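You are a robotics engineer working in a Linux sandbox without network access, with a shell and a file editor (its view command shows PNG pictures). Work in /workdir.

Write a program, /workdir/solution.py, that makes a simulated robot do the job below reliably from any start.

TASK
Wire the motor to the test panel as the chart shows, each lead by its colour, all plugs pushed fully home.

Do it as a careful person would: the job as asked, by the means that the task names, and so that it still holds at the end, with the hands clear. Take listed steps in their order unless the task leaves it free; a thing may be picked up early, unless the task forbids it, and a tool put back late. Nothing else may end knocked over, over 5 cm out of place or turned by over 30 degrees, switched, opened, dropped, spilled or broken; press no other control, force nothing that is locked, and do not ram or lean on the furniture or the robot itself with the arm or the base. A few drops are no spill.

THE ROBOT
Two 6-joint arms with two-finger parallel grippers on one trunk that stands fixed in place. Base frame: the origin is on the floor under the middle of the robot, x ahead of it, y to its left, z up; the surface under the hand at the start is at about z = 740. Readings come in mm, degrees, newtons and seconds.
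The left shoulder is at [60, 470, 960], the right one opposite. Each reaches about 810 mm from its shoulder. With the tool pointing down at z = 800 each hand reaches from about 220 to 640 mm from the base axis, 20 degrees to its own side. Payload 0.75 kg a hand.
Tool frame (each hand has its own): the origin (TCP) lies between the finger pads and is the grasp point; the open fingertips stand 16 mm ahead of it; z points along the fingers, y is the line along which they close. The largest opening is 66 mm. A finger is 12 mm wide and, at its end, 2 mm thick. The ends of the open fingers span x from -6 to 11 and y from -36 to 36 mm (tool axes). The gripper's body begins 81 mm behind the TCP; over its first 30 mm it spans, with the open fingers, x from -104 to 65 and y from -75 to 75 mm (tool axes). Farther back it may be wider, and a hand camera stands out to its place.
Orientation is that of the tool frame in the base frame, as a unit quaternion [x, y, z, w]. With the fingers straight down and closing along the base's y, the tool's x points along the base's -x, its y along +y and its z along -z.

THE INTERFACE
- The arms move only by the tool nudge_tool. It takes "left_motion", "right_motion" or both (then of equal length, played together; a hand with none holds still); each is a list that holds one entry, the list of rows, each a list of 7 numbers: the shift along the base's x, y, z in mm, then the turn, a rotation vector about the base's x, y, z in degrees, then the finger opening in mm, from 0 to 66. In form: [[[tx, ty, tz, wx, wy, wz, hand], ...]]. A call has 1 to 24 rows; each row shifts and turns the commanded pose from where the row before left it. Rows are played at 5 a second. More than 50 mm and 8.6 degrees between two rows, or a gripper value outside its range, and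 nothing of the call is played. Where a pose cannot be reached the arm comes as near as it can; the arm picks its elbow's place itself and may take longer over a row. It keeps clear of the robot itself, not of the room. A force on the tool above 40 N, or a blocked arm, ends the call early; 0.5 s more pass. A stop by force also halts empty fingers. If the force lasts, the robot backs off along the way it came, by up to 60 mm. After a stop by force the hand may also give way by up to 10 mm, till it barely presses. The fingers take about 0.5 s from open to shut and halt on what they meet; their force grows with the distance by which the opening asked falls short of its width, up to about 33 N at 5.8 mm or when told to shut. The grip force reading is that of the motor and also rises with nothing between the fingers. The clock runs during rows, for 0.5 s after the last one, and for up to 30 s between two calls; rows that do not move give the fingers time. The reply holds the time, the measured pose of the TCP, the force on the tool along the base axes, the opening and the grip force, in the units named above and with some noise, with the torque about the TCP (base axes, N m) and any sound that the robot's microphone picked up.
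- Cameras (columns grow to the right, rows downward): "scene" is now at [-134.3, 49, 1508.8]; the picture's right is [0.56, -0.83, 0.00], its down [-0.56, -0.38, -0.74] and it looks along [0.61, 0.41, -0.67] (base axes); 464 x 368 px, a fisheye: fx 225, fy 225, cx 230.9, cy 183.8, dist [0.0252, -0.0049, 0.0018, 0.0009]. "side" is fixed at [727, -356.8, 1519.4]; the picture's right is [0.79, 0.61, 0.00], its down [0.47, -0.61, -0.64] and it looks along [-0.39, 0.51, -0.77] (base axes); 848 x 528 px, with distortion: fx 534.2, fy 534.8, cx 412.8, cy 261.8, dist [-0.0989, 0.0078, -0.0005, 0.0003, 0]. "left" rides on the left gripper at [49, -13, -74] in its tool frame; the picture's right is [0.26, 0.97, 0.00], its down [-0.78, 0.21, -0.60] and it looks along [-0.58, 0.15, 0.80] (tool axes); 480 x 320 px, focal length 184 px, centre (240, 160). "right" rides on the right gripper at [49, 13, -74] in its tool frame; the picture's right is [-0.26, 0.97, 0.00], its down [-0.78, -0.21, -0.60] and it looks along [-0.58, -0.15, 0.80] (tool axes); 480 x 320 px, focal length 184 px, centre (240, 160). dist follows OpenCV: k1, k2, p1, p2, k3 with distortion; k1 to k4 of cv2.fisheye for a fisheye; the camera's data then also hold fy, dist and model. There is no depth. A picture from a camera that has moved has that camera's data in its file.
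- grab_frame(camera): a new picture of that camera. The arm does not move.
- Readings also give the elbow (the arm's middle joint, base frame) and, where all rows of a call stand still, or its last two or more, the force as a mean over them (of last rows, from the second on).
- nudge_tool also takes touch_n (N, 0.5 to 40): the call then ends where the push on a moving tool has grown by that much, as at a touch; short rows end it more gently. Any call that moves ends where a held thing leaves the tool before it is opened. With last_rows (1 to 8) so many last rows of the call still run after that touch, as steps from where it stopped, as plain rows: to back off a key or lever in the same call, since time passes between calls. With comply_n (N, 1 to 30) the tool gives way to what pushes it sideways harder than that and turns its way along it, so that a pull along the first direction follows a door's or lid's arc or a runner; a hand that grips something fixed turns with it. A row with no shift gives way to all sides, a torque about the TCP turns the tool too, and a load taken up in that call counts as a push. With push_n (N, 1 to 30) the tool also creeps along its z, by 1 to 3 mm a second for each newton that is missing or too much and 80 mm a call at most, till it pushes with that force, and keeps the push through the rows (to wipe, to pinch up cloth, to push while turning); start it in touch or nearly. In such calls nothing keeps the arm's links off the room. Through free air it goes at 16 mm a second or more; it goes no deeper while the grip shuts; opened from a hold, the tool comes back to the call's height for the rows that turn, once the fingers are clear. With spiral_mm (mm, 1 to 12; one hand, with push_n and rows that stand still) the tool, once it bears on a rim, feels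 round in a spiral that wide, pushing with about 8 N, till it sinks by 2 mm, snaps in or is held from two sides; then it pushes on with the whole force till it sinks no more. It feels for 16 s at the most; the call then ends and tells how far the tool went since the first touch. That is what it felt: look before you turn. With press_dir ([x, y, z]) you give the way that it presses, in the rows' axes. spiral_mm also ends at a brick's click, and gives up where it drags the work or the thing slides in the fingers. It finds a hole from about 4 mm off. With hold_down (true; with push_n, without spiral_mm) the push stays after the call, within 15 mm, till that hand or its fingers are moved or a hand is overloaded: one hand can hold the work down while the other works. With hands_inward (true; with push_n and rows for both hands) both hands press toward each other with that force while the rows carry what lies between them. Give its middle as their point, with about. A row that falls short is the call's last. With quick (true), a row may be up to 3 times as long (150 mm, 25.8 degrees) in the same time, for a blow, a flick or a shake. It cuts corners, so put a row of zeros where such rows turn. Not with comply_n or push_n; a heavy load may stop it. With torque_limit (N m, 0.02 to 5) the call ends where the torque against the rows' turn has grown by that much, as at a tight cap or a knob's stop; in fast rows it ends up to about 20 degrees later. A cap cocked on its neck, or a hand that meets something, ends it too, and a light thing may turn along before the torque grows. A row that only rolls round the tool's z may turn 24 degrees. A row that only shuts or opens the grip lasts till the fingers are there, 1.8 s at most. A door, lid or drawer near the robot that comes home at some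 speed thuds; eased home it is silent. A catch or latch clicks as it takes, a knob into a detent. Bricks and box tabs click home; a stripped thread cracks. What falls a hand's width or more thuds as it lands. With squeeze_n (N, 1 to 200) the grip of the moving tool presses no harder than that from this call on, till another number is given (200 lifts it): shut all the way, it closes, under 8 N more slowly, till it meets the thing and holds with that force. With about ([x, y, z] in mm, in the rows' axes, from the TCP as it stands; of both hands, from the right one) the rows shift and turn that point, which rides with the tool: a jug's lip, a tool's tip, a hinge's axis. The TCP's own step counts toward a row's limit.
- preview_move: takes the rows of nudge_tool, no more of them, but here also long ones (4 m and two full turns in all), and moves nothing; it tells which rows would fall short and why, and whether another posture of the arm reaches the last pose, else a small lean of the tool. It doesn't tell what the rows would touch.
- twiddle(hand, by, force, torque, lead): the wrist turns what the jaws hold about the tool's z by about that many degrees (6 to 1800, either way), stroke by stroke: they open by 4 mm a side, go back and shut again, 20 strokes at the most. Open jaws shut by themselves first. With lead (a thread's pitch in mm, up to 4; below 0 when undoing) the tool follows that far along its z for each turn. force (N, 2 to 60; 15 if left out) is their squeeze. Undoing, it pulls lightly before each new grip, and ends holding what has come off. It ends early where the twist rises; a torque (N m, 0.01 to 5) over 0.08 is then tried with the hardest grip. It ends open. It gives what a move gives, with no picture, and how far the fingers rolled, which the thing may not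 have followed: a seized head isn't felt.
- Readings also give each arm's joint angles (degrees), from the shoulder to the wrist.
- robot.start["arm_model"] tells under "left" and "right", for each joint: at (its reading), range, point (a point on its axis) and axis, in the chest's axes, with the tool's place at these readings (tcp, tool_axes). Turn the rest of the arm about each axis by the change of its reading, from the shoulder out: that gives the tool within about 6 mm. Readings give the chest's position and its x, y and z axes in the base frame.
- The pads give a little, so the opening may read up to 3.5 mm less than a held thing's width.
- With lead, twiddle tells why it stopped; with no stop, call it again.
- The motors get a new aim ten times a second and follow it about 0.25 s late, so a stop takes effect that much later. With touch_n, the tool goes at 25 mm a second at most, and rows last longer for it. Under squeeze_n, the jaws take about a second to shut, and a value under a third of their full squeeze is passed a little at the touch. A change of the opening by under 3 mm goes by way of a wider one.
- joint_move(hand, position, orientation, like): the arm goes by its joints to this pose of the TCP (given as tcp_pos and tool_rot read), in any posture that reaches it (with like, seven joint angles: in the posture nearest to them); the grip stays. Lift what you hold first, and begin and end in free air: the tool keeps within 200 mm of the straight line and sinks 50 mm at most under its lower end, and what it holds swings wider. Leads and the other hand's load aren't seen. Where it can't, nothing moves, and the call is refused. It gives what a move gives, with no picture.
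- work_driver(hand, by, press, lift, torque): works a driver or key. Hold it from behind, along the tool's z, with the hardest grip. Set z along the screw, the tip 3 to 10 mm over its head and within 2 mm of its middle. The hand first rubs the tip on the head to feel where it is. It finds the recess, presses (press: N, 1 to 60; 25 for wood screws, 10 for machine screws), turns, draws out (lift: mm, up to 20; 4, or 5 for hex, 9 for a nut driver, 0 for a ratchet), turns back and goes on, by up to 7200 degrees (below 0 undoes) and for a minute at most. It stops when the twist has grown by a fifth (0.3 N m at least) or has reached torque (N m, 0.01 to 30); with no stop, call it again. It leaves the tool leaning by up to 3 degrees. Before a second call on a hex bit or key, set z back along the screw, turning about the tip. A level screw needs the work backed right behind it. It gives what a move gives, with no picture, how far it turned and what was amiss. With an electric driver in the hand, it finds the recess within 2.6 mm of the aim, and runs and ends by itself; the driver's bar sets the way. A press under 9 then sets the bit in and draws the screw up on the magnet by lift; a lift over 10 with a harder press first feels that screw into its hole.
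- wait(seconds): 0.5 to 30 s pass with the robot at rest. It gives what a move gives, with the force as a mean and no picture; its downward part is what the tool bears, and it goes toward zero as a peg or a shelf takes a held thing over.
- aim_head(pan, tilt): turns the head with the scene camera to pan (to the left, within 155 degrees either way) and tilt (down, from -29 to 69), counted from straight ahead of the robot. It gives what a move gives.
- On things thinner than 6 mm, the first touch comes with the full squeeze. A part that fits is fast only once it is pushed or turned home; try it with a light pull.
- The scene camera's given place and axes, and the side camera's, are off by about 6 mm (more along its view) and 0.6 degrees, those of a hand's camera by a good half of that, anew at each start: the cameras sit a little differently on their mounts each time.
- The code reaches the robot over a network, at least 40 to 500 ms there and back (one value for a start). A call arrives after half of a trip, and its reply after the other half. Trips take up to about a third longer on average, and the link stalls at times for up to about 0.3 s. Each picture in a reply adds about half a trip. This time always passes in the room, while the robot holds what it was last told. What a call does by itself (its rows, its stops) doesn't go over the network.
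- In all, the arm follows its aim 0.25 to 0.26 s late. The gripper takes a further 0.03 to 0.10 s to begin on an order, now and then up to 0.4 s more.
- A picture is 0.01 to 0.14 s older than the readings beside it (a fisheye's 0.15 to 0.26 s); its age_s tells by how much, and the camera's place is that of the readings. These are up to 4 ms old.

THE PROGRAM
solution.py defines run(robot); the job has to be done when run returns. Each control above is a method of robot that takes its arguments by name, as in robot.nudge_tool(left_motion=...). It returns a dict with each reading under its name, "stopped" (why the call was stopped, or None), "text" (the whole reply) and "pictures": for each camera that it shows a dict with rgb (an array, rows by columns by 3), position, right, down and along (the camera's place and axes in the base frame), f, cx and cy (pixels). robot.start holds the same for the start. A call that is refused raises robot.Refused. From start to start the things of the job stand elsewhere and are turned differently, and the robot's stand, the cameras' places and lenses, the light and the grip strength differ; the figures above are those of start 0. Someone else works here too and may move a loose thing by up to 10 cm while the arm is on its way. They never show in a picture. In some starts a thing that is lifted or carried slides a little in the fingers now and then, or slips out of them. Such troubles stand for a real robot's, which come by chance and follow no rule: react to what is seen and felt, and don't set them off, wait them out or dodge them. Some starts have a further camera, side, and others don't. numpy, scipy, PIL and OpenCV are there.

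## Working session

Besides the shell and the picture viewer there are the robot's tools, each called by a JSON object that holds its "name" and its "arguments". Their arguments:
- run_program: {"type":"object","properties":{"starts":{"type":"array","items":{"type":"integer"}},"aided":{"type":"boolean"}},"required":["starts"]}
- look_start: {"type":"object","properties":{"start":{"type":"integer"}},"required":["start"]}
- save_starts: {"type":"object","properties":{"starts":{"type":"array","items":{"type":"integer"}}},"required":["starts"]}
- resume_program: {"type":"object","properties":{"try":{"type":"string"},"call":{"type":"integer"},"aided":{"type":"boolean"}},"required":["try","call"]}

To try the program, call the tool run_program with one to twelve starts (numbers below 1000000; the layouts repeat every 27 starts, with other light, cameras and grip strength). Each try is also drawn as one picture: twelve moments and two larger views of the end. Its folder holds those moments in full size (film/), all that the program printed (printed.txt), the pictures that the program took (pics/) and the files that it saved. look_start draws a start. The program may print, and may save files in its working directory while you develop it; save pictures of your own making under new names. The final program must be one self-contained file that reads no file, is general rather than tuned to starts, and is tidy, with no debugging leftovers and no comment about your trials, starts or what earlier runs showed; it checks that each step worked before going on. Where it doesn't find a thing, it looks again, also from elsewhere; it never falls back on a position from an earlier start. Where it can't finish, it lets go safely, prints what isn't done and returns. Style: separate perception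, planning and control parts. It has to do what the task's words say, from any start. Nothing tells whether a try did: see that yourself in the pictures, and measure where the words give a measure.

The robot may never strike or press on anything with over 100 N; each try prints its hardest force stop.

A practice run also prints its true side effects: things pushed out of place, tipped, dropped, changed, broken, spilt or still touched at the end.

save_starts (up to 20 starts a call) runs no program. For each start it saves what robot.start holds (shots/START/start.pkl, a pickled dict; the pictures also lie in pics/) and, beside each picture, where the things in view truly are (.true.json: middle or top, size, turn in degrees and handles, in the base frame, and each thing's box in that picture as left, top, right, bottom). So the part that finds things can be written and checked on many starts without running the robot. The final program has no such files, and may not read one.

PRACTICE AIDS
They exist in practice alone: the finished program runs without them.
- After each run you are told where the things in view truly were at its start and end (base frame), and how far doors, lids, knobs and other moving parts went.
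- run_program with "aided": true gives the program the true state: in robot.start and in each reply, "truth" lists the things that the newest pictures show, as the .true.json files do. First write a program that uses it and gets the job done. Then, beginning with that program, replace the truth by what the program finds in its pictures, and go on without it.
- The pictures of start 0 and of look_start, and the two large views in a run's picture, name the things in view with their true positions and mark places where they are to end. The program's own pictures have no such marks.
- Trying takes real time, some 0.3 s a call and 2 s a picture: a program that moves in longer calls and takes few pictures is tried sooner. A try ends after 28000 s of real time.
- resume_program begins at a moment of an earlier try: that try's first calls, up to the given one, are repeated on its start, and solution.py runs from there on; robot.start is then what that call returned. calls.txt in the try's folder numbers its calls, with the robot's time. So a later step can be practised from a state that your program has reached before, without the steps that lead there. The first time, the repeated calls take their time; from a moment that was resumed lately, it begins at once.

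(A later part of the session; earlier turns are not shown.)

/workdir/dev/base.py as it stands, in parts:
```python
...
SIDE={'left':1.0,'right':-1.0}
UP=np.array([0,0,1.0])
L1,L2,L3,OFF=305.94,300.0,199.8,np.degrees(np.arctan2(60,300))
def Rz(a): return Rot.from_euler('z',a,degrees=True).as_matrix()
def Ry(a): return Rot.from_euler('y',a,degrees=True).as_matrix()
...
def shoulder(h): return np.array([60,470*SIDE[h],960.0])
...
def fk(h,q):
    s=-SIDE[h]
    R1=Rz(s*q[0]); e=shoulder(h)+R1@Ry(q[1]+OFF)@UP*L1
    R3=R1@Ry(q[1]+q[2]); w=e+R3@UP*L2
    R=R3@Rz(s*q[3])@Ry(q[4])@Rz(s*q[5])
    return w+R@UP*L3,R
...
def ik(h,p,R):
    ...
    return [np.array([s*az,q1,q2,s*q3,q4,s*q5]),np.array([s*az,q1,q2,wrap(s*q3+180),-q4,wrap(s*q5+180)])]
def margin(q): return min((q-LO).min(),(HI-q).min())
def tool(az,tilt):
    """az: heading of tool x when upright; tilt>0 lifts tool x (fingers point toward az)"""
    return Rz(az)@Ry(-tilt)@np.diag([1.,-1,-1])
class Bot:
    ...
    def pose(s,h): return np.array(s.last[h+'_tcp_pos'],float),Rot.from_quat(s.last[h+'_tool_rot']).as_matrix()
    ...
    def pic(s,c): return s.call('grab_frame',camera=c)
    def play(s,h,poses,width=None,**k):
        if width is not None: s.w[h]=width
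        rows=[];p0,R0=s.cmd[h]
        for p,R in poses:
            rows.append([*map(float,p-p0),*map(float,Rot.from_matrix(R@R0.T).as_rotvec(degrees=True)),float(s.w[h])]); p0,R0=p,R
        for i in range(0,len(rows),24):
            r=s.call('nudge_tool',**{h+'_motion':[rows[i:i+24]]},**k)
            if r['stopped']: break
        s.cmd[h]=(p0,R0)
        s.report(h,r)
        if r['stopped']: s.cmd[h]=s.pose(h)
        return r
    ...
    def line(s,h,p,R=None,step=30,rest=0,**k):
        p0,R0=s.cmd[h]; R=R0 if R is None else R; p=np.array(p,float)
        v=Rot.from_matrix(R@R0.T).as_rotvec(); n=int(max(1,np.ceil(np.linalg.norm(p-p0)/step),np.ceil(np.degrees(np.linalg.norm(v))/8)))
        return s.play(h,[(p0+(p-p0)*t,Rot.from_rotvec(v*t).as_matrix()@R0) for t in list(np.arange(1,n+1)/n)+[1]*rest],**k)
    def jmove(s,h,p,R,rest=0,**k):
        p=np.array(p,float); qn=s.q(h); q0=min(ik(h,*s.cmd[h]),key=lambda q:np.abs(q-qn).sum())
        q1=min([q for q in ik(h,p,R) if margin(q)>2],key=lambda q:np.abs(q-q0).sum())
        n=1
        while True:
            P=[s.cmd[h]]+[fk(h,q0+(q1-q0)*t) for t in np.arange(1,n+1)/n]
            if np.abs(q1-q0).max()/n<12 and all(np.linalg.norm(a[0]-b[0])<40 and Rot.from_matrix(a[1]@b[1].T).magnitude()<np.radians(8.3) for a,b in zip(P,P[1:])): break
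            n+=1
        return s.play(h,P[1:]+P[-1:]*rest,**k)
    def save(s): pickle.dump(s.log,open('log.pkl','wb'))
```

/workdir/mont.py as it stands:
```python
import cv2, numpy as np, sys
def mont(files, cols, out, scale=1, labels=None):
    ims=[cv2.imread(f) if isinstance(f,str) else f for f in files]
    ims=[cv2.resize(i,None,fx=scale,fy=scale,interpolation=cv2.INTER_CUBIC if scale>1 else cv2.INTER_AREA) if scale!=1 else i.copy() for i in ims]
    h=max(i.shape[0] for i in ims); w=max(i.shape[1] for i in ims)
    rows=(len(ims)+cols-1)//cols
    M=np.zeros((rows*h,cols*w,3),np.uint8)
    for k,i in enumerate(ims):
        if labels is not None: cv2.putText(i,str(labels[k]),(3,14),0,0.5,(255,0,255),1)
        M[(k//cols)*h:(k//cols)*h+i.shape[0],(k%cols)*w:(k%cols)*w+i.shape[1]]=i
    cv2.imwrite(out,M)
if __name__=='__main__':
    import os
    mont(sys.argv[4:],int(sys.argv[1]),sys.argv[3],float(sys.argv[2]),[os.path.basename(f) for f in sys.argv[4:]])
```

{"name": "run_program", "arguments": {"starts": [0], "aided": true}}

```text
start 0: the program ran to its end; ended at 83 s after 72 calls; force stops 3, the hardest at 51 N; side effects: none; picture: runs/005_start0/film.png
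truly, at the start (base frame, mm): red test lead middle [364.0, 362.0, 743.0]; red plug middle [401.0, 448.0, 746.0], turned 142.0 degrees; red plug middle [436.0, 421.0, 746.0], turned -32.0 degrees; yellow test lead middle [261.0, 289.0, 742.0]; yellow plug middle [269.0, 426.0, 746.0], turned 167.0 degrees; yellow plug middle [312.0, 417.0, 746.0], turned -12.0 degrees; blue test lead middle [400.0, 63.0, 743.0]; blue plug middle [420.0, 184.0, 746.0], turned -19.0 degrees; blue plug middle [461.0, 169.0, 746.0], turned -22.0 degrees; green test lead middle [422.0, -7.0, 744.0]; green plug middle [391.0, -81.0, 746.0], turned -34.0 degrees; green plug middle [432.0, -93.0, 746.0], turned -6.0 degrees; black test lead middle [250.0, 5.0, 742.0]; black plug middle [282.0, -123.0, 746.0], turned -156.0 degrees; black plug middle [323.0, -105.0, 746.0], turned -156.0 degrees; rewound motor middle [537.0, -132.0, 785.0], turned -96.0 degrees
truly, at the end (base frame, mm): red test lead middle [397.0, 426.0, 743.0]; red plug middle [470.0, 484.0, 746.0], turned -37.0 degrees; yellow test lead middle [261.0, 289.0, 742.0]; yellow plug middle [269.0, 426.0, 746.0], turned 167.0 degrees; yellow plug middle [312.0, 417.0, 746.0], turned -12.0 degrees; blue test lead middle [400.0, 63.0, 743.0]; blue plug middle [420.0, 184.0, 746.0], turned -19.0 degrees; blue plug middle [461.0, 169.0, 746.0], turned -22.0 degrees; green test lead middle [422.0, -7.0, 744.0]; green plug middle [391.0, -81.0, 746.0], turned -34.0 degrees; green plug middle [432.0, -93.0, 746.0], turned -6.0 degrees; black test lead middle [250.0, 5.0, 742.0]; black plug middle [282.0, -123.0, 746.0], turned -156.0 degrees; black plug middle [323.0, -105.0, 746.0], turned -156.0 degrees; green work sock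 middle [453.0, -451.0, 743.0], its own corners (two of the hem, then the upper outer ends) [[269.0, -398.0, 746.0], [450.0, -540.0, 742.0], [655.0, -447.0, 744.0], [619.0, -376.0, 747.0]], the middle of its top edge [426.0, -436.0, 743.0], 100% lying open; green work sock middle [452.0, -596.0, 743.0], its own corners (two of the hem, then the upper outer ends) [[270.0, -537.0, 746.0], [446.0, -685.0, 742.0], [654.0, -599.0, 744.0], [620.0, -527.0, 747.0]], the middle of its top edge [426.0, -580.0, 743.0], 100% lying open
9] err [0.  0.4 8.3] [-0.2 -0.  -0.3] F [-9.1, 2.5, 15.2] w 30.0 0.1 q [  10.7   42.9   92.    -5.7   86.4 -117. ]  []
57 left t 70.8 wall 1.1 p [387.3 428.4 777.6] err [ 0.3  0.7 11. ] [-0.4 -0.1 -0.5] F [-14.0, 3.2, 19.7] w 30.0 0.1 q [  10.7   42.9   92.    -5.7   86.3 -117.3]  []
58 left t 71.8 wall 0.5 p [387.7 428.9 777.2] err [ 0.7  1.2 13.6] [-0.7 -0.1 -0.6] F [-14.4, 4.9, 26.2] w 30.0 0.1 q [  10.6   42.9   92.    -5.8   86.2 -117.7]  []
59 left t 72.7 wall 0.5 p [387.8 428.9 777.1] err [ 0.8  1.2 16.5] [-0.8 -0.2 -0.6] F [-19.7, 6.1, 29.6] w 30.0 0.1 q [  10.6   42.9   92.    -5.8   86.1 -117.7]  []
60 left t 74.0 wall 0.6 p [387.7 429.8 777.9] err [ 0.7  2.1 20.3] [-1.1  0.1 -1.3] F [-2.0, 0.5, 6.9] w 30.0 0.0 q [  10.5   42.9   92.    -5.8   86.2 -118.6] stopped in row 2 (left hand): the force on the tool passed its limit at 40 N (the readings are from after the stop); the commanded pose is now the measured one []
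63 left t 75.6 wall 0.7 p [387.6 429.7 777.9] err [-0.1 -0.1  0. ] [-0.1 -0.   0. ] F [0.4, -0.4, 4.9] w 0.0 26.1 q [  10.5   42.9   92.    -5.8   86.2 -118.5]  []
clock: 75.6
left_tcp_pos: [387.6, 429.7, 777.9]
left_tool_rot: [0.853, 0.384, -0.257, -0.243]
left_force: [0.4, -0.4, 4.9]
left_mean force: [0.94, -0.05, 4.48]
left_wrist_torque: [-0.24, -0.38, -0.15]
left_width: 0.0
left_grasp_force: 26.1
left_joint angles: [10.5, 42.9, 0.0, 92.0, -5.8, 86.2, -118.5]
left_elbow: [303.9, 425.1, 1139.0]
right_tcp_pos: [328.8, -416.5, 1003.9]
right_tool_rot: [0.0, 1.0, 0.007, -0.005]
right_force: [0.2, 0.2, 0.6]
right_mean force: [0.71, 0.31, 0.28]
right_wrist_torque: [0.02, 0.1, 0.01]
right_width: 66.0
right_grasp_force: 0.1
right_joint angles: [10.6, -14.6, 0.0, 116.4, 0.9, 78.6, 10.3]
right_elbow: [42.0, -473.0, 1265.0]
left joints allow a turn about the tool's z of: [50.0, -290.0]
chest position: [-0.1, -0.1, 960.0]
chest axes: [[1.0, 0.0, 0.0002], [0.0, 1.0, 0.0001], [-0.0002, -0.0001, 1.0]]
head pan, tilt: [5.0, 52.0]
stops so far: 3, the hardest at 51 N
65 left t 77.2 wall 0.8 p [387.7 429.3 808.7] err [ 0.  -0.5 -9.2] [0.5 0.2 0.7] F [7.2, 0.0, -3.8] w 0.0 26.0 q [  10.5   39.2   92.1   -5.8   90.3 -118.1]  []
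67 left t 78.9 wall 0.9 p [386.2 429.2 867.4] err [ -1.5  -0.6 -10.5] [0.6 0.9 0.6] F [-1.8, 0.7, -4.5] w 0.0 25.8 q [  10.6   32.7   90.9   -5.7   98.7 -118.9]  []
70 left t 83.2 wall 2.1 p [469.7 412.1 818.9] err [ -0.3   2.1 -36.1] [ 17.2  14.7 -13.3] F [6.4, -1.4, -4.2] w 0.0 25.7 q [  8.7  15.1 130.4 -36.2   2.1  15.6]  []
```

```bash
cd /workdir; grep -E '^[0-9]+ (left|right)' runs/005_start0/printed.txt | cut -c1-330; python3 mont.py 4 1 tmp/a.png $(ls runs/005_start0/pics/0*.png | grep -v -e side -e scene -e 000_)
```

```text
2 left t 3.8 wall 1.2 p [ 331.5  519.5 1001.5] err [ 1.5 -0.5  1.5] [-0.6  0.9 -0.3] F [6.3, 0.8, 1.5] w 66.0 0.1 q [-10.6 -13.7 116.2   0.4  78.6 -11. ]  []
3 right t 6.4 wall 1.3 p [ 332.8 -416.6 1004. ] err [2.8 3.4 4. ] [0.5 1.1 0.1] F [6.7, 2.0, 3.3] w 66.0 0.1 q [ 10.6 -13.5 115.4   0.7  79.1  10.2]  []
5 left t 9.2 wall 1.3 p [559.2 382.8 929.6] err [-0.8  2.8 -0.4] [-0.3 -0.1  0.3] F [-17.3, 3.1, -3.9] w 66.0 0.0 q [  8.6  52.6  33.1   3.6 113.9   9.7]  []
7 left t 10.8 wall 1.2 p [577.2 232.  919.3] err [ -2.8   2.  -10.7] [0.3 1.7 0. ] F [-8.4, 5.1, -3.4] w 66.0 0.0 q [24.5 53.3 31.4  0.5 96.9 14.6]  []
9 left t 12.5 wall 0.9 p [528.8 123.2 875.8] err [ -1.2   3.2 -24.2] [ 0.8  2.1 -0.2] F [15.1, -11.3, 1.0] w 66.0 0.0 q [36.8 52.6 41.  -0.9 83.7 16.7]  []
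11 left t 15.2 wall 1.3 p [514.3 420.8 838. ] err [ -5.7   0.8 -12. ] [-0.5  1.7 -0.1] F [9.7, -1.1, -2.4] w 66.0 0.0 q [ 6.  30.5 89.7  0.7 61.6  5.5]  []
13 left t 17.1 wall 1.0 p [516.1 262.5 849.5] err [-3.9  2.5 -0.5] [-0.3  0.3  0. ] F [-4.2, 2.6, 1.3] w 66.0 0.0 q [24.3 36.3 76.7  0.5 67.1 14.1]  []
15 left t 19.0 wall 0.9 p [497.1 103.8 848.5] err [-2.9  3.8 -1.5] [-0.2  1.   0.2] F [-9.4, 8.7, 0.9] w 66.0 0.0 q [40.3 44.1 63.  -1.2 63.7 10.9]  []
17 left t 21.9 wall 1.4 p [494.2 111.8 838.1] err [  14.2 -148.2   -6.9] [-14.9  10.6 -24.6] F [5.7, -3.4, -5.0] w 66.0 0.1 q [ 39.   30.9 103.1  58.3   1.6 -35.9]  []
19 left t 24.9 wall 1.4 p [495.9 281.2 845.4] err [  15.9 -148.8    0.4] [-14.   12.7 -24.4] F [5.5, -2.8, -4.5] w 66.0 0.1 q [ 12.4  21.5 119.6  90.5  27.  -95. ]  []
22 left t 30.3 wall 0.5 p [408.7  46.2 915.8] err [ -41.3 -253.8   15.8] [-61.3  43.6  -3.4] F [-20.4, 14.8, 6.4] w 66.0 0.0 q [ 36.5  66.4  19.   46.  112.3 -58.8]  []
24 left t 31.2 wall 0.5 p [409.6  45.2 927.8] err [ -70.4 -154.8  -22.2] [-43.6  44.6  -0.6] F [-17.7, 12.0, 8.9] w 66.0 0.0 q [ 36.6  66.   16.9  46.  113.  -58. ]  []
26 left t 34.8 wall 1.7 p [255.6 365.1 941.7] err [ -74.4 -154.9  -58.3] [-37.5 -49.1 -12.7] F [5.7, 3.3, 0.0] w 66.0 0.1 q [-14.7 -44.6 171.3  81.6  49.9 -85.3]  []
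28 right t 37.7 wall 1.4 p [ 538.2 -151.2  921.5] err [-1.8 -1.2  1.5] [0.2 0.4 0.2] F [-9.8, -6.9, -0.8] w 66.0 0.0 q [35.6 42.8 51.3 -5.5 78.  36.1]  []
30 right t 39.4 wall 0.9 p [508.8 -32.2 918.3] err [-1.2 -2.2 -1.7] [0.4 0.7 0.1] F [-10.5, -12.1, -1.9] w 66.0 0.0 q [46.8 49.2 41.6 -8.5 71.6 28.3]  []
32 right t 40.9 wall 0.9 p [ 496.  -129.6  850.3] err [ -4.    0.4 -19.7] [-0.8  1.5  0.2] F [12.4, 11.2, -2.1] w 66.0 0.1 q [37.8 49.1 52.8  0.4 79.9 27.5]  []
34 right t 43.0 wall 1.0 p [478.7  56.1 856.8] err [-1.3 -3.9 -3.2] [-0.   0.9  0.4] F [-9.6, -14.8, 0.3] w 66.0 0.1 q [ 54.8  57.5  40.2 -13.5  56.2  29.3]  []
36 right t 45.9 wall 1.4 p [ 465.4 -131.5  836.7] err [ -4.6  -1.5 -13.3] [-0.7  1.4  0.8] F [5.1, 6.9, -5.4] w 66.0 0.1 q [  47.1   28.2  111.1 -102.7   20.   121.5]  []
38 right t 48.0 wall 1.0 p [467.7  53.7 849.8] err [-2.3 -6.3 -0.2] [0.1 0.1 0.7] F [-5.4, -12.2, 2.6] w 66.0 0.1 q [ 60.6  49.9  65.5 -56.1  36.1  78.6]  []
40 right t 50.7 wall 1.6 p [ 418.6 -101.1  884.4] err [ -1.4  -1.1 -15.6] [-0.5  1.4  0. ] F [10.0, 9.9, -1.1] w 66.0 0.1 q [45.5 37.4 67.7  0.7 76.3 25.3]  []
42 right t 53.7 wall 1.4 p [ 330.8 -415.8 1004.3] err [0.8 4.2 4.3] [0.9 0.5 0.2] F [7.5, 2.9, 0.0] w 66.0 0.1 q [ 10.6 -14.4 116.1   1.   78.5  10.2]  []
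43 left t 58.1 wall 2.6 p [315.4 286.6 766.3] err [ -77.6 -150.7  -59.7] [-17.5  59.6  15.1] F [-6.7, 4.2, 1.4] w 30.0 0.1 q [ 31.1  41.6  97.4   7.3  81.  -98.2]  []
45 left t 59.5 wall 0.7 p [316.  286.  758.1] err [ -77.  -151.3  -27.9] [-16.9  60.2  15.6] F [1.2, 0.8, 8.5] w 28.1 0.0 q [ 31.1  43.4  96.2   7.2  81.2 -97.9] stopped in row 3 (left hand): the force on the tool passed its limit at 51 N (the readings are from after the stop); the commanded pose is now the measured one []
47 left t 61.6 wall 1.5 p [385.9 426.  778.6] err [ -7.1 -11.3  -2.4] [-2.4  1.4 -2.2] F [-16.3, -3.5, 3.7] w 30.0 0.1 q [  11.    42.8   92.2   -5.5   86.4 -115.2]  []
49 left t 62.7 wall 0.6 p [386.3 426.5 778.7] err [ -6.7 -10.8   0.7] [-2.6  1.3 -2.3] F [-23.4, -3.4, 7.2] w 30.0 0.1 q [  10.9   42.8   92.1   -5.6   86.5 -115.4]  []
50 left t 63.7 wall 0.5 p [386.5 426.9 778.5] err [ -6.5 -10.4   3.5] [-2.7  1.4 -2.4] F [-20.5, -3.6, 9.1] w 30.0 0.1 q [  10.9   42.8   92.1   -5.6   86.5 -115.5]  []
51 left t 64.7 wall 0.5 p [386.6 427.1 778.3] err [ -6.4 -10.2   6.3] [-2.6  1.4 -2.5] F [-23.9, -1.6, 15.0] w 30.0 0.0 q [  10.9   42.9   92.    -5.6   86.5 -115.6]  []
52 left t 65.6 wall 1.1 p [386.8 427.4 778.1] err [-6.2 -9.9  9.1] [-2.9  1.5 -2.6] F [-28.1, -0.5, 19.8] w 30.0 0.0 q [  10.9   42.9   92.    -5.6   86.5 -115.9]  []
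53 left t 66.8 wall 0.6 p [387.  427.7 778.6] err [-6.  -9.6 12.6] [-3.3  1.7 -3.2] F [-0.2, 1.1, 6.4] w 30.0 0.1 q [  10.8   42.9   91.9   -5.7   86.7 -116.7] stopped in row 2 (left hand): the force on the tool passed its limit at 40 N (the readings are from after the stop); the commanded pose is now the measured one []
54 left t 67.8 wall 0.5 p [387.  427.7 778.5] err [0.  0.  2.9] [0. 0. 0.] F [-1.9, -0.5, 8.7] w 30.0 0.1 q [  10.8   42.9   91.9   -5.7   86.6 -116.7]  []
55 left t 68.8 wall 0.5 p [387.  427.7 778.3] err [0.  0.  5.7] [-0.2 -0.  -0.1] F [-4.2, 1.7, 10.6] w 30.0 0.1 q [  10.8   42.9   91.9   -5.7   86.5 -116.8]  []
56 left t 69.8 wall 0.6 p [387.  428.1 777.9] err [0.  0.4 8.3] [-0.2 -0.  -0.3] F [-9.1, 2.5, 15.2] w 30.0 0.1 q [  10.7   42.9   92.    -5.7   86.4 -117. ]  []
57 left t 70.8 wall 1.1 p [387.3 428.4 777.6] err [ 0.3  0.7 11. ] [-0.4 -0.1 -0.5] F [-14.0, 3.2, 19.7] w 30.0 0.1 q [  10.7   42.9   92.    -5.7   86.3 -117.3]  []
58 left t 71.8 wall 0.5 p [387.7 428.9 777.2] err [ 0.7  1.2 13.6] [-0.7 -0.1 -0.6] F [-14.4, 4.9, 26.2] w 30.0 0.1 q [  10.6   42.9   92.    -5.8   86.2 -117.7]  []
59 left t 72.7 wall 0.5 p [387.8 428.9 777.1] err [ 0.8  1.2 16.5] [-0.8 -0.2 -0.6] F [-19.7, 6.1, 29.6] w 30.0 0.1 q [  10.6   42.9   92.    -5.8   86.1 -117.7]  []
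60 left t 74.0 wall 0.6 p [387.7 429.8 777.9] err [ 0.7  2.1 20.3] [-1.1  0.1 -1.3] F [-2.0, 0.5, 6.9] w 30.0 0.0 q [  10.5   42.9   92.    -5.8   86.2 -118.6] stopped in row 2 (left hand): the force on the tool passed its limit at 40 N (the readings are from after the stop); the commanded pose is now the measured one []
63 left t 75.6 wall 0.7 p [387.6 429.7 777.9] err [-0.1 -0.1  0. ] [-0.1 -0.   0. ] F [0.4, -0.4, 4.9] w 0.0 26.1 q [  10.5   42.9   92.    -5.8   86.2 -118.5]  []
65 left t 77.2 wall 0.8 p [387.7 429.3 808.7] err [ 0.  -0.5 -9.2] [0.5 0.2 0.7] F [7.2, 0.0, -3.8] w 0.0 26.0 q [  10.5   39.2   92.1   -5.8   90.3 -118.1]  []
67 left t 78.9 wall 0.9 p [386.2 429.2 867.4] err [ -1.5  -0.6 -10.5] [0.6 0.9 0.6] F [-1.8, 0.7, -4.5] w 0.0 25.8 q [  10.6   32.7   90.9   -5.7   98.7 -118.9]  []
70 left t 83.2 wall 2.1 p [469.7 412.1 818.9] err [ -0.3   2.1 -36.1] [ 17.2  14.7 -13.3] F [6.4, -1.4, -4.2] w 0.0 25.7 q [  8.7  15.1 130.4 -36.2   2.1  15.6]  []
```

View /workdir/tmp/a.png

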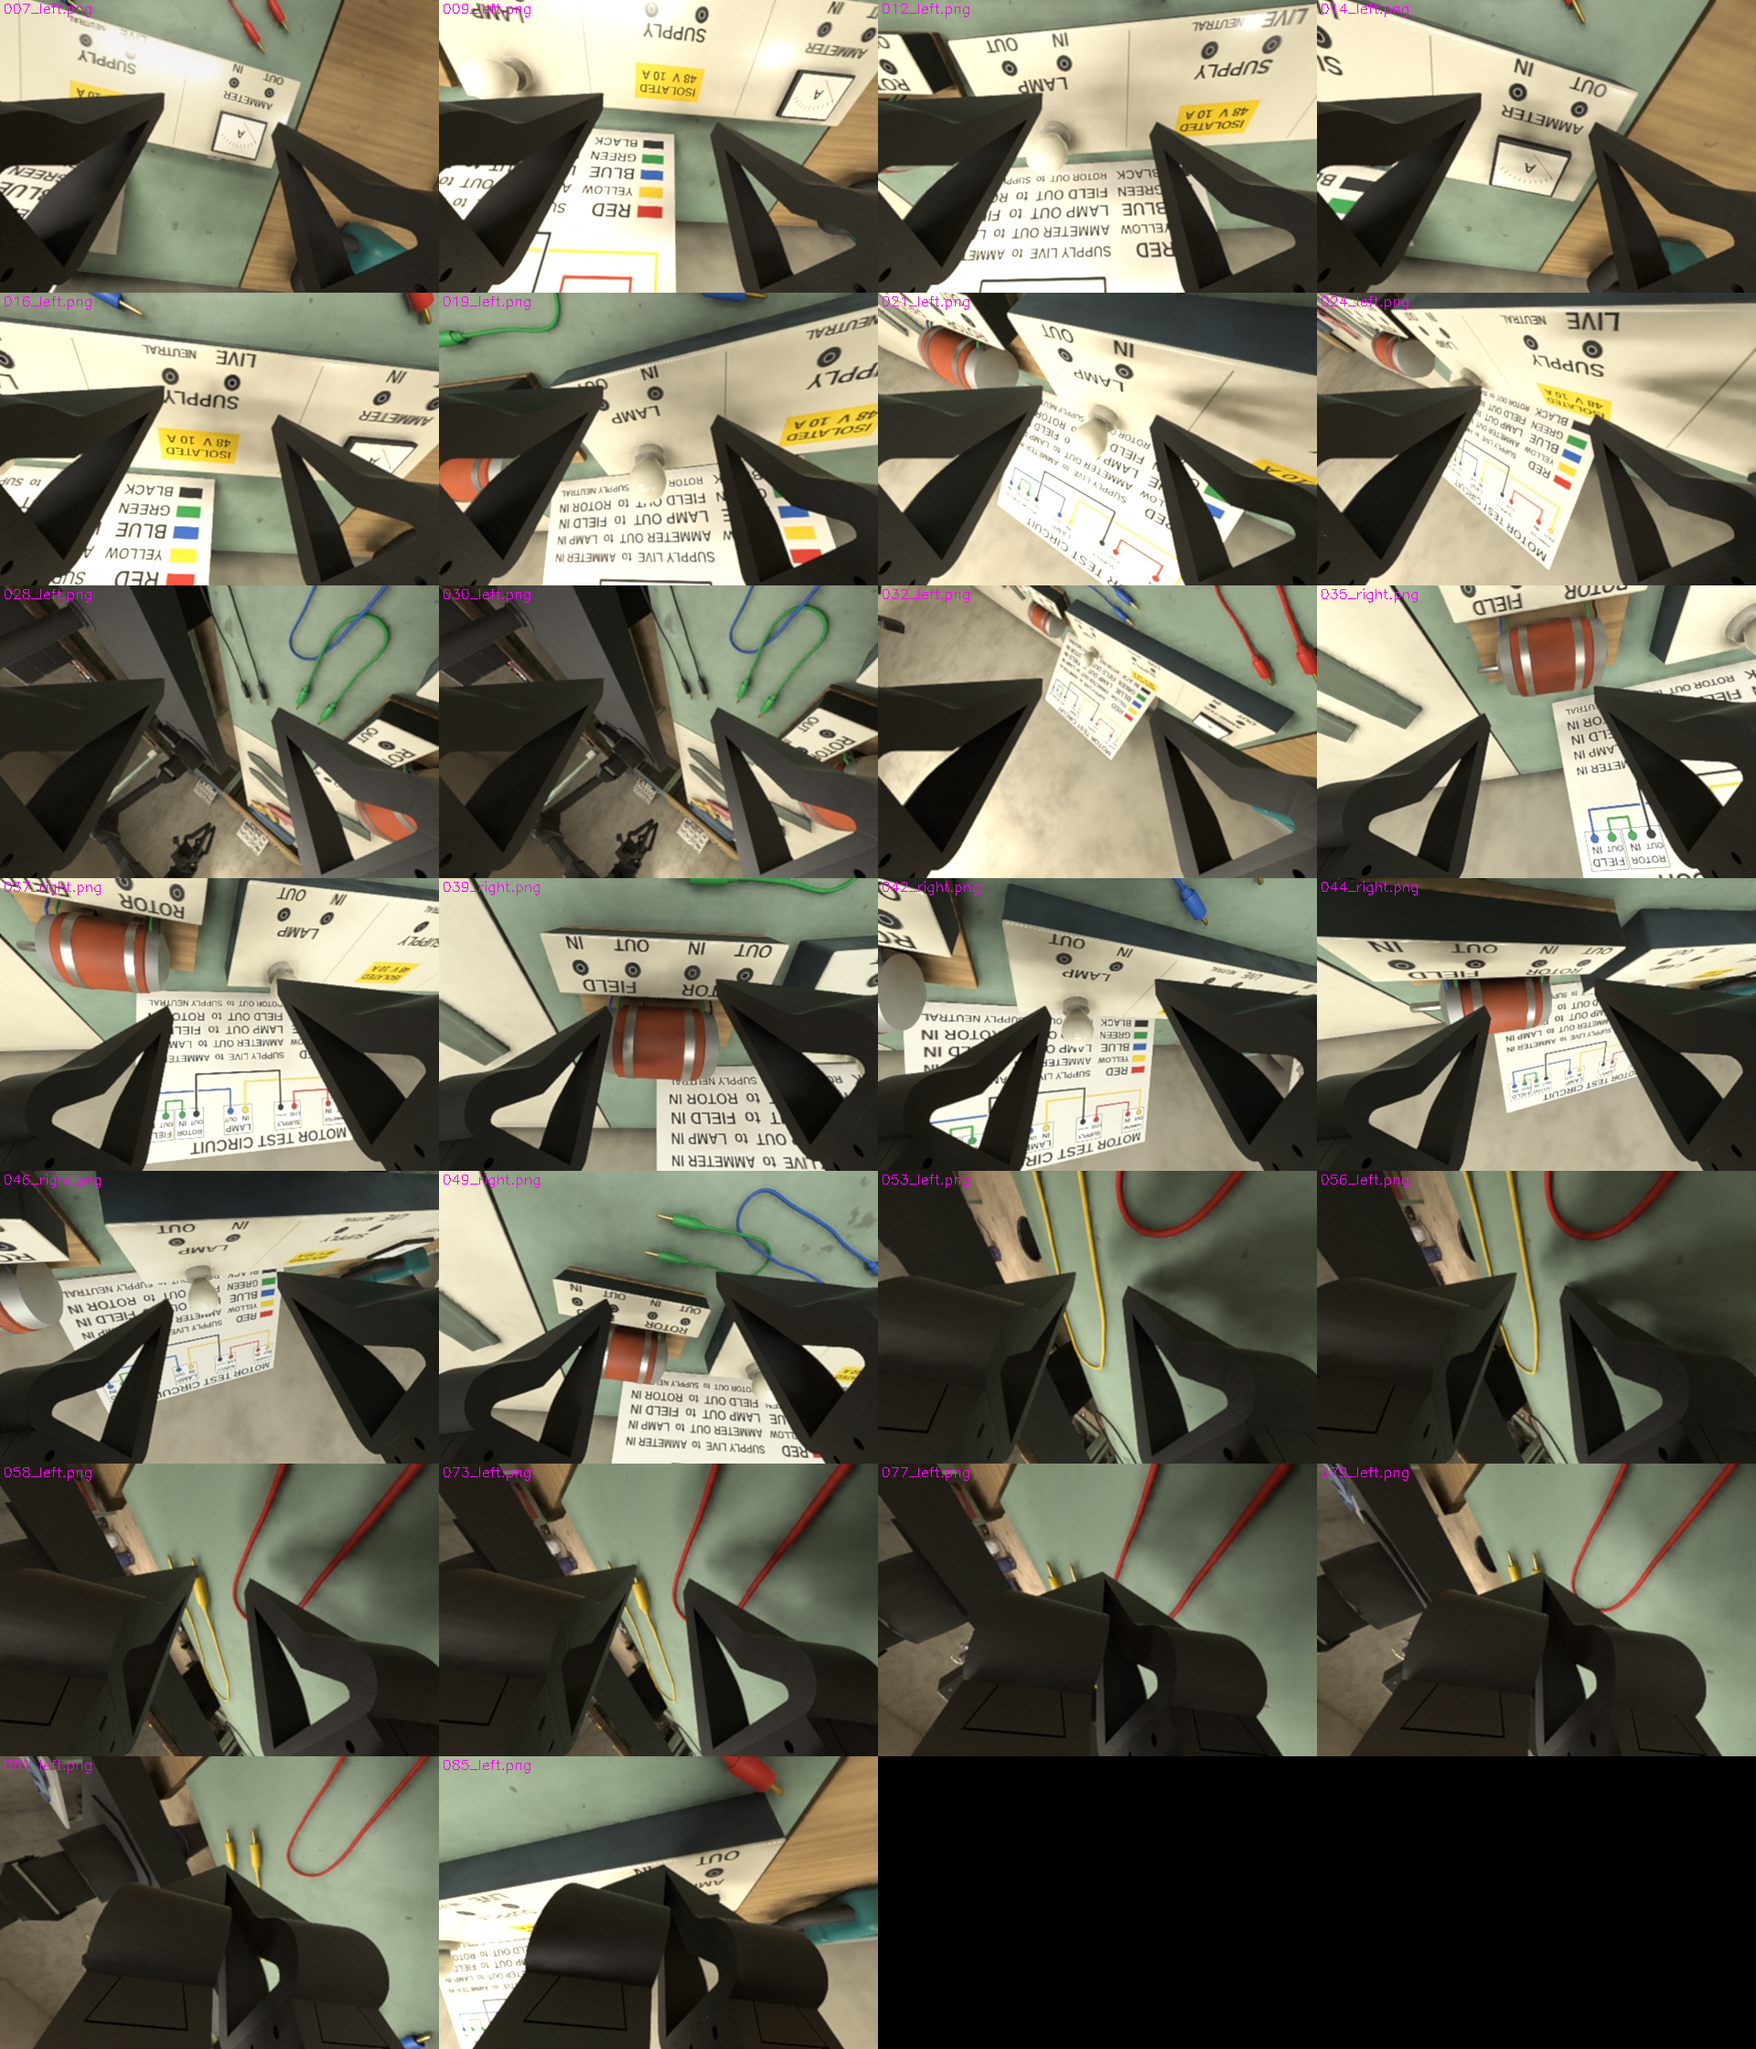

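```bash
cd /workdir; python3 - <<'E'
import pickle,numpy as np
log=pickle.load(open('runs/005_start0/log.pkl','rb'))
base=set(log[2][2].keys())
for i,(n,k,r) in enumerate(log):
    if n=='nudge_tool':
        ex={a:b for a,b in r.items() if a not in base and 'mean' not in a and 'allow' not in a and 'stops so' not in a}
        if ex: print(i,len(list(k.values())[0][0]),ex)
print(log[17][2]['text'])
E
tail -n 5 runs/005_start0/calls.txt | cut -c1-300
```

```text
17 16 {'left hand out of reach, approached as far as the arm can': "row 11 (row 11: the arm can't take that pose from this posture; short by 20.0 mm and 5.0 degrees)"}
21 24 {'left hand out of reach, approached as far as the arm can': 'row 18 (row 18: joint 2 at its end (1 is at the shoulder); short by 9.0 mm and 7.0 degrees)'}
22 5 {'left hand out of reach, approached as far as the arm can': 'row 1 (row 1: joint 2 at its end (1 is at the shoulder); short by 9.0 mm and 4.0 degrees)'}
24 4 {'left hand out of reach, approached as far as the arm can': 'row 1 (row 1: joint 2 at its end (1 is at the shoulder); short by 38.0 mm and 5.0 degrees)'}
45 3 {'stopped in row 3 (left hand)': 'the force on the tool passed its limit at 51 N (the readings are from after the stop); the commanded pose is now the measured one'}
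53 2 {'stopped in row 2 (left hand)': 'the force on the tool passed its limit at 40 N (the readings are from after the stop); the commanded pose is now the measured one'}
60 2 {'stopped in row 2 (left hand)': 'the force on the tool passed its limit at 40 N (the readings are from after the stop); the commanded pose is now the measured one'}
70 20 {'left hand out of reach, approached as far as the arm can': "row 17 (row 17: the arm can't take that pose from this posture; short by 8.0 mm and 7.0 degrees)"}
clock: 21.9
left_tcp_pos: [494.2, 111.8, 838.1]
left_tool_rot: [0.138, 0.913, -0.206, 0.325]
left_force: [5.7, -3.4, -5.0]
left_wrist_torque: [-0.01, 0.13, -0.18]
left_width: 66.0
left_grasp_force: 0.1
left_joint angles: [39.0, 30.9, 0.0, 103.1, 58.3, 1.6, -35.9]
left_elbow: [219.1, 340.9, 1186.9]
left hand out of reach, approached as far as the arm can: row 11 (row 11: the arm can't take that pose from this posture; short by 20.0 mm and 5.0 degrees)
right_tcp_pos: [331.1, -417.7, 1003.4]
right_tool_rot: [0.0, 1.0, 0.005, -0.009]
right_force: [3.4, 0.4, -0.4]
right_wrist_torque: [-0.06, 0.09, -0.06]
right_width: 66.0
right_grasp_force: 0.0
right_joint angles: [10.4, -13.9, 0.0, 115.9, 0.8, 78.9, 10.2]
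right_elbow: [46.1, -473.2, 1266.0]
left joints allow a turn about the tool's z of: [200.0, -320.0]
chest position: [0.1, -0.0, 960.2]
chest axes: [[1.0, 0.0, 0.0], [0.0, 1.0, 0.0], [0.0, 0.0, 1.0]]
head pan, tilt: [5.0, 52.0]
68 79.0 s grab_frame
69 79.1 s grab_frame
70 83.2 s nudge_tool
71 83.3 s grab_frame
72 83.4 s grab_frame
```

```bash
cd /workdir; cat > dev/an.py <<'E'
exec(open('/workdir/dev/base.py').read())
np.set_printoptions(precision=2,suppress=True,linewidth=220)
def jac(h,q):
    p,R=fk(h,q); J=np.zeros((6,6))
    for i in range(6):
        d=np.zeros(6); d[i]=0.01; p2,R2=fk(h,q+d)
        J[:3,i]=(p2-p)/np.radians(.01)/1000; J[3:,i]=Rot.from_matrix(R2@R.T).as_rotvec()/np.radians(.01)
    return J
def joints(run,h,lo=0,hi=1000):
    log=pickle.load(open(f'/workdir/runs/{run}/log.pkl','rb'))
    r=log[0][2]; p=np.array(r[h+'_tcp_pos']); R=Rot.from_quat(r[h+'_tool_rot']).as_matrix(); qp=None
    out=[]
    for i,(n,k,r) in enumerate(log):
        if i>hi: break
        if n=='nudge_tool' and h+'_motion' in k:
            for row in k[h+'_motion'][0]:
                p=p+row[:3]; R=Rot.from_rotvec(row[3:6],degrees=True).as_matrix()@R
            q=np.delete(np.array(r[h+'_joint angles']),2)
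            near=lambda S:min(S,key=lambda a:np.abs(a-q).sum())
            qc=near(ik(h,p,R)); qm=near(ik(h,np.array(r[h+'_tcp_pos']),Rot.from_quat(r[h+'_tool_rot']).as_matrix()))
            tau=jac(h,q).T@np.r_[r[h+'_force'],r[h+'_wrist_torque']]
            if qp is not None and i>=lo: print(i,'dq',qc-qp,'lag',qc-qm,'tau',-tau,'fk',fk(h,q)[0]-r[h+'_tcp_pos'])
            qp=qc
E
python3 - <<'E'
exec(open('/workdir/dev/an.py').read())
joints('003_start0','right'); print(); joints('005_start0','right'); print(); joints('005_start0','left',hi=16)
E
```

```text
12 dq [  5.46  -6.18  12.11 -20.54 -34.43   5.47] lag [ 0.08 -1.45 -0.18 -0.4  -0.34  0.22] tau [ 0.14  0.41  3.55 -0.02  2.55 -0.01] fk [ 0.03  0.03 -0.44]
14 dq [ 16.04  16.82 -29.2  -13.21  -3.09  -0.37] lag [ 0.26  1.35 -2.37 -0.72  0.61  0.26] tau [ 0.61 -1.78 -3.82 -0.16 -3.19 -0.05] fk [ 0.28  0.33 -0.84]
16 dq [  0.89 -25.52  65.16 -70.73 -21.91  83.43] lag [ 0.15 -1.1  -0.11  0.04  0.06  0.45] tau [-1.55 -1.2   1.64  0.45  1.25 -0.02] fk [ 0.29  0.66 -0.24]
19 dq [-0.12  0.07 -0.13 -0.02 -0.08 -0.1 ] lag [ 0.05 -0.84 -0.63  0.45  0.23  0.18] tau [-1.19 -1.51  1.53  0.39  1.24 -0.03] fk [ 0.19  0.58 -0.21]
20 dq [-0.12  0.07 -0.13 -0.02 -0.08 -0.1 ] lag [-0.1  -0.79 -0.65  0.42  0.22  0.33] tau [-0.81 -1.08  1.1   0.32  0.77  0.01] fk [ 0.08  0.64 -0.43]
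21 dq [-0.12  0.07 -0.13 -0.02 -0.08 -0.1 ] lag [-0.05 -0.66 -0.88  0.64  0.34  0.08] tau [-0.72 -1.33  0.52  0.06  0.7  -0.05] fk [ 0.46  0.37 -0.54]
22 dq [-0.12  0.07 -0.13 -0.02 -0.08 -0.1 ] lag [-0.11 -0.57 -0.95  0.41  0.31  0.13] tau [-0.77 -1.05  0.15 -0.05  0.48 -0.06] fk [0.26 0.73 0.2 ]
23 dq [ 0.12 -0.07  0.13  0.02  0.08  0.1 ] lag [ 0.02 -0.63 -0.78  0.39  0.39  0.3 ] tau [-0.38 -1.6  -0.3  -0.16  0.43 -0.03] fk [0.16 0.63 0.  ]
24 dq [ 0.12 -0.07  0.13  0.02  0.08  0.1 ] lag [ 0.12 -0.67 -0.64  0.35  0.45  0.45] tau [-1.36 -1.3   0.8   0.17  1.04 -0.01] fk [ 0.26  0.53 -0.2 ]
25 dq [ 0.12 -0.07  0.13  0.02  0.08  0.1 ] lag [ 0.23 -0.72 -0.66  0.77  0.52  0.11] tau [-1.01 -0.85  1.48  0.42  1.07 -0.01] fk [ 0.36  0.63 -0.2 ]
26 dq [ 0.12 -0.07  0.13  0.02  0.08  0.1 ] lag [ 0.21 -0.78 -0.52  0.72  0.66  0.24] tau [-0.56 -1.2   0.96  0.28  0.98 -0.01] fk [ 0.36 -0.33 -0.69]
27 dq [ 0.07  0.11 -0.21  0.15  0.06 -0.14] lag [ 0.21 -0.62 -0.75  0.67  0.72  0.23] tau [ 0.09 -1.44  0.11  0.08  0.66  0.01] fk [ 0.45  0.13 -0.01]
28 dq [ 0.07  0.11 -0.22  0.15  0.06 -0.14] lag [ 0.28 -0.49 -0.94  0.78  0.78  0.14] tau [-0.35 -1.42  0.13  0.07  0.79  0.05] fk [ 0.45  0.03 -0.21]
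29 dq [ 0.07  0.11 -0.22  0.15  0.06 -0.14] lag [ 0.33 -0.38 -1.15  0.88  0.78 -0.07] tau [-0.05 -1.61 -0.31 -0.06  0.65  0.03] fk [ 0.44 -0.01 -0.37]
30 dq [ 0.07  0.11 -0.22  0.15  0.06 -0.14] lag [ 0.28 -0.29 -1.33  0.92  0.76 -0.19] tau [-0.08 -1.55 -1.11 -0.31  0.42  0.04] fk [ 0.32 -0.25 -0.69]
31 dq [-0.15 -0.22  0.43 -0.31 -0.12  0.28] lag [ 0.13 -0.46 -0.92  0.63  0.68  0.21] tau [-0.41 -1.15  0.2   0.01  0.72 -0.01] fk [ 0.63  0.16 -0.5 ]
32 dq [-0.15 -0.22  0.43 -0.31 -0.12  0.28] lag [ 0.02 -0.66 -0.43  0.22  0.52  0.53] tau [-0.95 -1.29  1.4   0.4   1.2   0.01] fk [0.46 0.34 0.03]
33 dq [-0.15 -0.22  0.43 -0.31 -0.12  0.28] lag [-0.05 -0.85 -0.35  0.53  0.44  0.29] tau [-1.3  -1.09  1.76  0.46  1.22 -0.04] fk [ 0.36 -0.1  -0.37]
34 dq [ 0.   -0.28 -0.02  0.3   0.03 -0.42] lag [-0.03 -1.07 -0.42  0.78  0.44  0.08] tau [-1.18 -2.21  0.65  0.21  1.33  0.03] fk [0.46 0.46 0.17]
35 dq [ 0.   -0.28 -0.02  0.3   0.03 -0.42] lag [-0.04 -1.07 -0.5   0.85  0.45 -0.03] tau [-1.6  -1.47  1.34  0.46  1.36  0.07] fk [ 0.2   0.04 -0.83]
36 dq [ 0.   -0.28 -0.02  0.3   0.03 -0.43] lag [-0.02 -0.98 -0.57  0.82  0.53 -0.14] tau [-0.53 -1.88  0.8   0.27  1.11  0.02] fk [ 0.23  0.21 -0.33]
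37 dq [ 0.    0.28  0.02 -0.3  -0.03  0.43] lag [-0.   -0.67 -0.49  0.28  0.52  0.42] tau [-0.87 -1.54  1.02  0.26  1.11 -0.01] fk [ 0.23  0.31 -0.43]
38 dq [ 0.    0.28  0.02 -0.3  -0.03  0.42] lag [ 0.03 -0.36 -0.52  0.4   0.45  0.5 ] tau [-0.53 -0.62  1.23  0.28  0.66 -0.06] fk [-0.13  0.42 -0.24]
39 dq [ 0.    0.28  0.02 -0.3  -0.03  0.42] lag [ 0.05 -0.05 -0.51  0.4   0.46  0.53] tau [-1.06 -0.54  0.98  0.24  0.69 -0.03] fk [ 0.4  -0.19 -0.36]
40 dq [0. 0. 0. 0. 0. 0.] lag [ 0.06 -0.03 -0.59  0.46  0.47  0.45] tau [-0.32 -0.4   0.7   0.14  0.39 -0.06] fk [ 0.31 -0.26 -0.6 ]

28 dq [ 25.21  57.91 -66.55  -5.95   0.56  26.04] lag [ 0.14  0.52 -0.62 -0.44 -0.02  0.43] tau [ 0.19 -1.18 -3.13 -0.07 -2.64  0.  ] fk [-0.08  0.46 -0.6 ]
30 dq [ 11.5    6.58 -10.54  -3.5   -5.66  -7.85] lag [ 0.33  0.76 -1.65 -0.89  0.81  0.32] tau [ 0.86 -2.14 -4.05 -0.01 -3.45  0.  ] fk [ 0.64 -0.13 -0.25]
32 dq [-9.51 -2.76 12.48  9.45  7.99 -0.99] lag [-0.18 -1.91 -0.24 -0.29  0.43  0.09] tau [-0.66  0.85  3.93 -0.19  3.51 -0.01] fk [ 0.36 -0.18 -0.79]
34 dq [ 17.52  11.12 -14.31 -14.76 -23.51   2.71] lag [ 0.41  0.94 -2.18 -1.16  0.91  0.89] tau [ 1.19 -1.9  -3.94 -0.01 -3.41 -0.01] fk [-0.21 -0.09 -1.29]
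36 dq [ -7.99 -31.14  72.19 -86.53 -35.8   89.95] lag [ 0.12 -1.07 -0.55  1.38  0.96 -1.16] tau [-0.94 -1.78  1.28  0.18  0.56 -0.01] fk [ 0.2   0.04 -0.65]
38 dq [ 13.65  24.56 -48.39  46.55  16.94 -43.13] lag [ 0.3   1.69 -3.37  1.43  1.76 -1.48] tau [ 1.95  0.42 -2.23 -0.18 -1.77  0.03] fk [-0.15  0.54  0.3 ]
40 dq [-15.09 -15.77   5.16  54.73  38.94 -51.44] lag [ 0.24 -1.5  -0.42 -0.7   0.57  0.45] tau [ 0.15  0.73  3.82  0.06  3.04 -0.02] fk [ 0.42 -0.17 -0.4 ]
42 dq [-35.29 -50.51  49.96   0.     0.55 -15.29] lag [-0.11 -0.31  1.12 -1.01 -1.1   0.32] tau [-0.4  -0.11  2.3  -0.28  1.82  0.02] fk [0.44 0.04 0.59]

5 dq [ 19.49  68.12 -85.94   3.38  37.55  20.38] lag [ 0.39  0.89 -1.76 -0.23  0.99  0.16] tau [ 0.03 -2.33 -3.62  0.15 -2.86  0.01] fk [ 0.26  0.06 -0.42]
7 dq [ 15.78  -0.8   -0.78  -3.38 -18.16   4.89] lag [ 0.23 -0.69 -0.74 -0.47 -0.23  0.16] tau [ 0.56 -2.48 -2.82  0.16 -2.08  0.08] fk [ 0.33  0.25 -0.12]
9 dq [ 12.4   -2.21  10.11  -1.48 -12.67   2.49] lag [ 0.4  -2.08 -0.56 -0.65  0.53  0.59] tau [-0.09  1.98  4.25 -0.02  3.59  0.03] fk [ 0.37 -0.28  0.36]
11 dq [-30.97 -21.18  48.45   1.48 -22.49 -11.06] lag [ 0.3  -1.14 -0.63 -0.72  0.11  0.76] tau [-0.05 -0.14  2.58 -0.03  1.73  0.03] fk [-0.06 -0.7  -0.56]
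13 dq [ 18.33   7.69 -13.77   0.     6.07   8.33] lag [ 0.23  0.77 -1.5  -0.43  0.63  0.39] tau [ 0.28 -0.06 -1.36  0.12 -1.15  0.03] fk [ 0.55 -0.45 -0.26]
15 dq [ 16.17   7.59 -13.44  -2.06  -3.96  -3.08] lag [ 0.38  0.47 -1.09 -0.89 -0.04  0.48] tau [ 0.4  -1.03 -3.48  0.04 -2.61 -0.04] fk [ 0.47  0.03 -0.22]
```

```bash
cd /workdir; python3 - <<'E'
s=open('dev/base.py').read()
s=s.replace("def margin(q)","""def ikw(h,p,wr):
    s=-SIDE[h]; v=UP*L2+Rz(s*wr[0])@Ry(wr[1])@UP*L3; w=p-shoulder(h); r=np.hypot(w[0],w[1])
    az=np.degrees(np.arctan2(w[1],w[0])-np.arcsin(v[1]/r)); r=np.sqrt(r*r-v[1]**2)
    l=np.hypot(v[0],v[2]); d=min(np.hypot(r,w[2]),L1+l-6); el=np.degrees(np.arctan2(r,w[2]))
    a=np.degrees(np.arccos((L1*L1+d*d-l*l)/(2*L1*d))); b=np.degrees(np.arccos((l*l+d*d-L1*L1)/(2*l*d)))
    q1=el-a-OFF
    return np.array([s*az,q1,el+b-q1-np.degrees(np.arctan2(v[0],v[2])),*wr])
def margin(q)""")
a=s.index("    def jmove"); b=s.index("    def save")
s=s[:a]+"""    def jmove(s,h,p,R,rest=0,step=40,**k):
        p=np.array(p,float); p0=s.cmd[h][0]; q0=ik(h,*s.cmd[h])[0]; q1=ik(h,p,R)[0]
        assert margin(q1)>2 and q1[4]>8,q1
        n=1
        while True:
            Q=[ikw(h,p0+(p-p0)*t,(q0+(q1-q0)*t)[3:]) for t in np.arange(0,n+1)/n]
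            P=[fk(h,q) for q in Q[:-1]]+[(p,R)]
            if np.abs(np.diff(Q,axis=0)).max()<12 and all(np.linalg.norm(a[0]-b[0])<step and Rot.from_matrix(a[1]@b[1].T).magnitude()<np.radians(8.3) for a,b in zip(P,P[1:])): break
            n+=1
        return s.play(h,P[1:]+P[-1:]*rest,**k)
    def qm(s,h): return ikw(h,s.pose(h)[0],s.q(h)[3:])
    def anneal(s,h,p=None,R=None,amp=(0.5,1.6,1.6,0.6,0.6,0.6),n=10,end=0.3):
        p=s.cmd[h][0] if p is None else np.array(p,float); R=s.cmd[h][1] if R is None else R
        q=ik(h,p,R)[0]; A=np.array(amp)*[1,-1,1,1,1,1]
        return s.play(h,[fk(h,q+A*a*(-1)**i) for i,a in enumerate(np.linspace(1,end,n))]+[(p,R)])
"""+s[b:]
s=s.replace("            if r['stopped']: break","            short=[v for a,v in r.items() if 'out of reach' in a]\n            if short: r['stopped']=str(short)\n            if r['stopped']: break")
open('dev/base.py','w').write(s)
E
cat > dev/e3.py <<'E'
def run(robot):
    b=Bot(robot)
    try:
        h='left'
        az=53; R=tool(az,40); d=Rz(az)[:,0]
        g=np.array([401,448,746.])-d*5
        G=np.array([0,0,13.])
        b.jmove(h,g-R@G+[0,0,90],R,width=30,rest=1); b.pic(h)
        b.line(h,g-R@G+[0,0,40],rest=1); b.pic(h)
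        tgt=g-R@G+[0,0,35]
        for i in range(3):
            b.anneal(h,b.cmd[h][0]+(tgt-b.pose(h)[0])*(i>0)); print('   off',b.pose(h)[0]-tgt)
        for d in ([1,0,0],[1,0,0],[0,1,0],[0,-2,0],[-2,1,0]):
            tgt=tgt+d; b.anneal(h,b.cmd[h][0]+d); print('   off',b.pose(h)[0]-tgt)
        b.pic(h)
        b.line(h,b.cmd[h][0]-[0,0,22],rest=1,step=8)
        for i in range(9):
            r=b.line(h,b.cmd[h][0]-[0,0,3])
            if r[h+'_force'][2]>14: break
        b.pic(h); b.pic('side')
        r=b.line(h,b.cmd[h][0]+[0,0,4])
        r=b.line(h,b.cmd[h][0],width=0,rest=2); b.pic(h)
        b.line(h,b.cmd[h][0]+[0,0,40],step=10,rest=1); b.pic(h)
        b.line(h,b.cmd[h][0]+[0,0,60],step=15,rest=1); b.pic(h); b.pic('side')
        b.jmove(h,[480,410,850],tool(150,-50),rest=1); b.pic(h); r=b.pic('side')
        print([t for t in r['truth'] if 'red' in t['name']])
    finally: b.save()
E
cat dev/base.py dev/e3.py > solution.py; python3 -c "
exec(open('solution.py').read())
for az in range(130,230,10): print(az,ik('left',np.array([480,410,850.]),tool(az,-50))[0].round())"
```

```text
130 [ -10.   19.  126.   85.   42. -132.]
140 [  -7.   16.  131.   99.   35. -136.]
150 [  -3.   14.  134.  117.   28. -143.]
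160 [   2.   13.  137.  142.   23. -156.]
170 [   7.   13.  138.  174.   21. -176.]
180 [  13.   13.  138. -153.   22.  163.]
190 [  18.   14.  136. -126.   26.  147.]
200 [  22.   16.  132. -105.   32.  138.]
210 [ 25.  18. 128. -90.  39. 133.]
220 [ 28.  21. 123. -78.  46. 130.]
```

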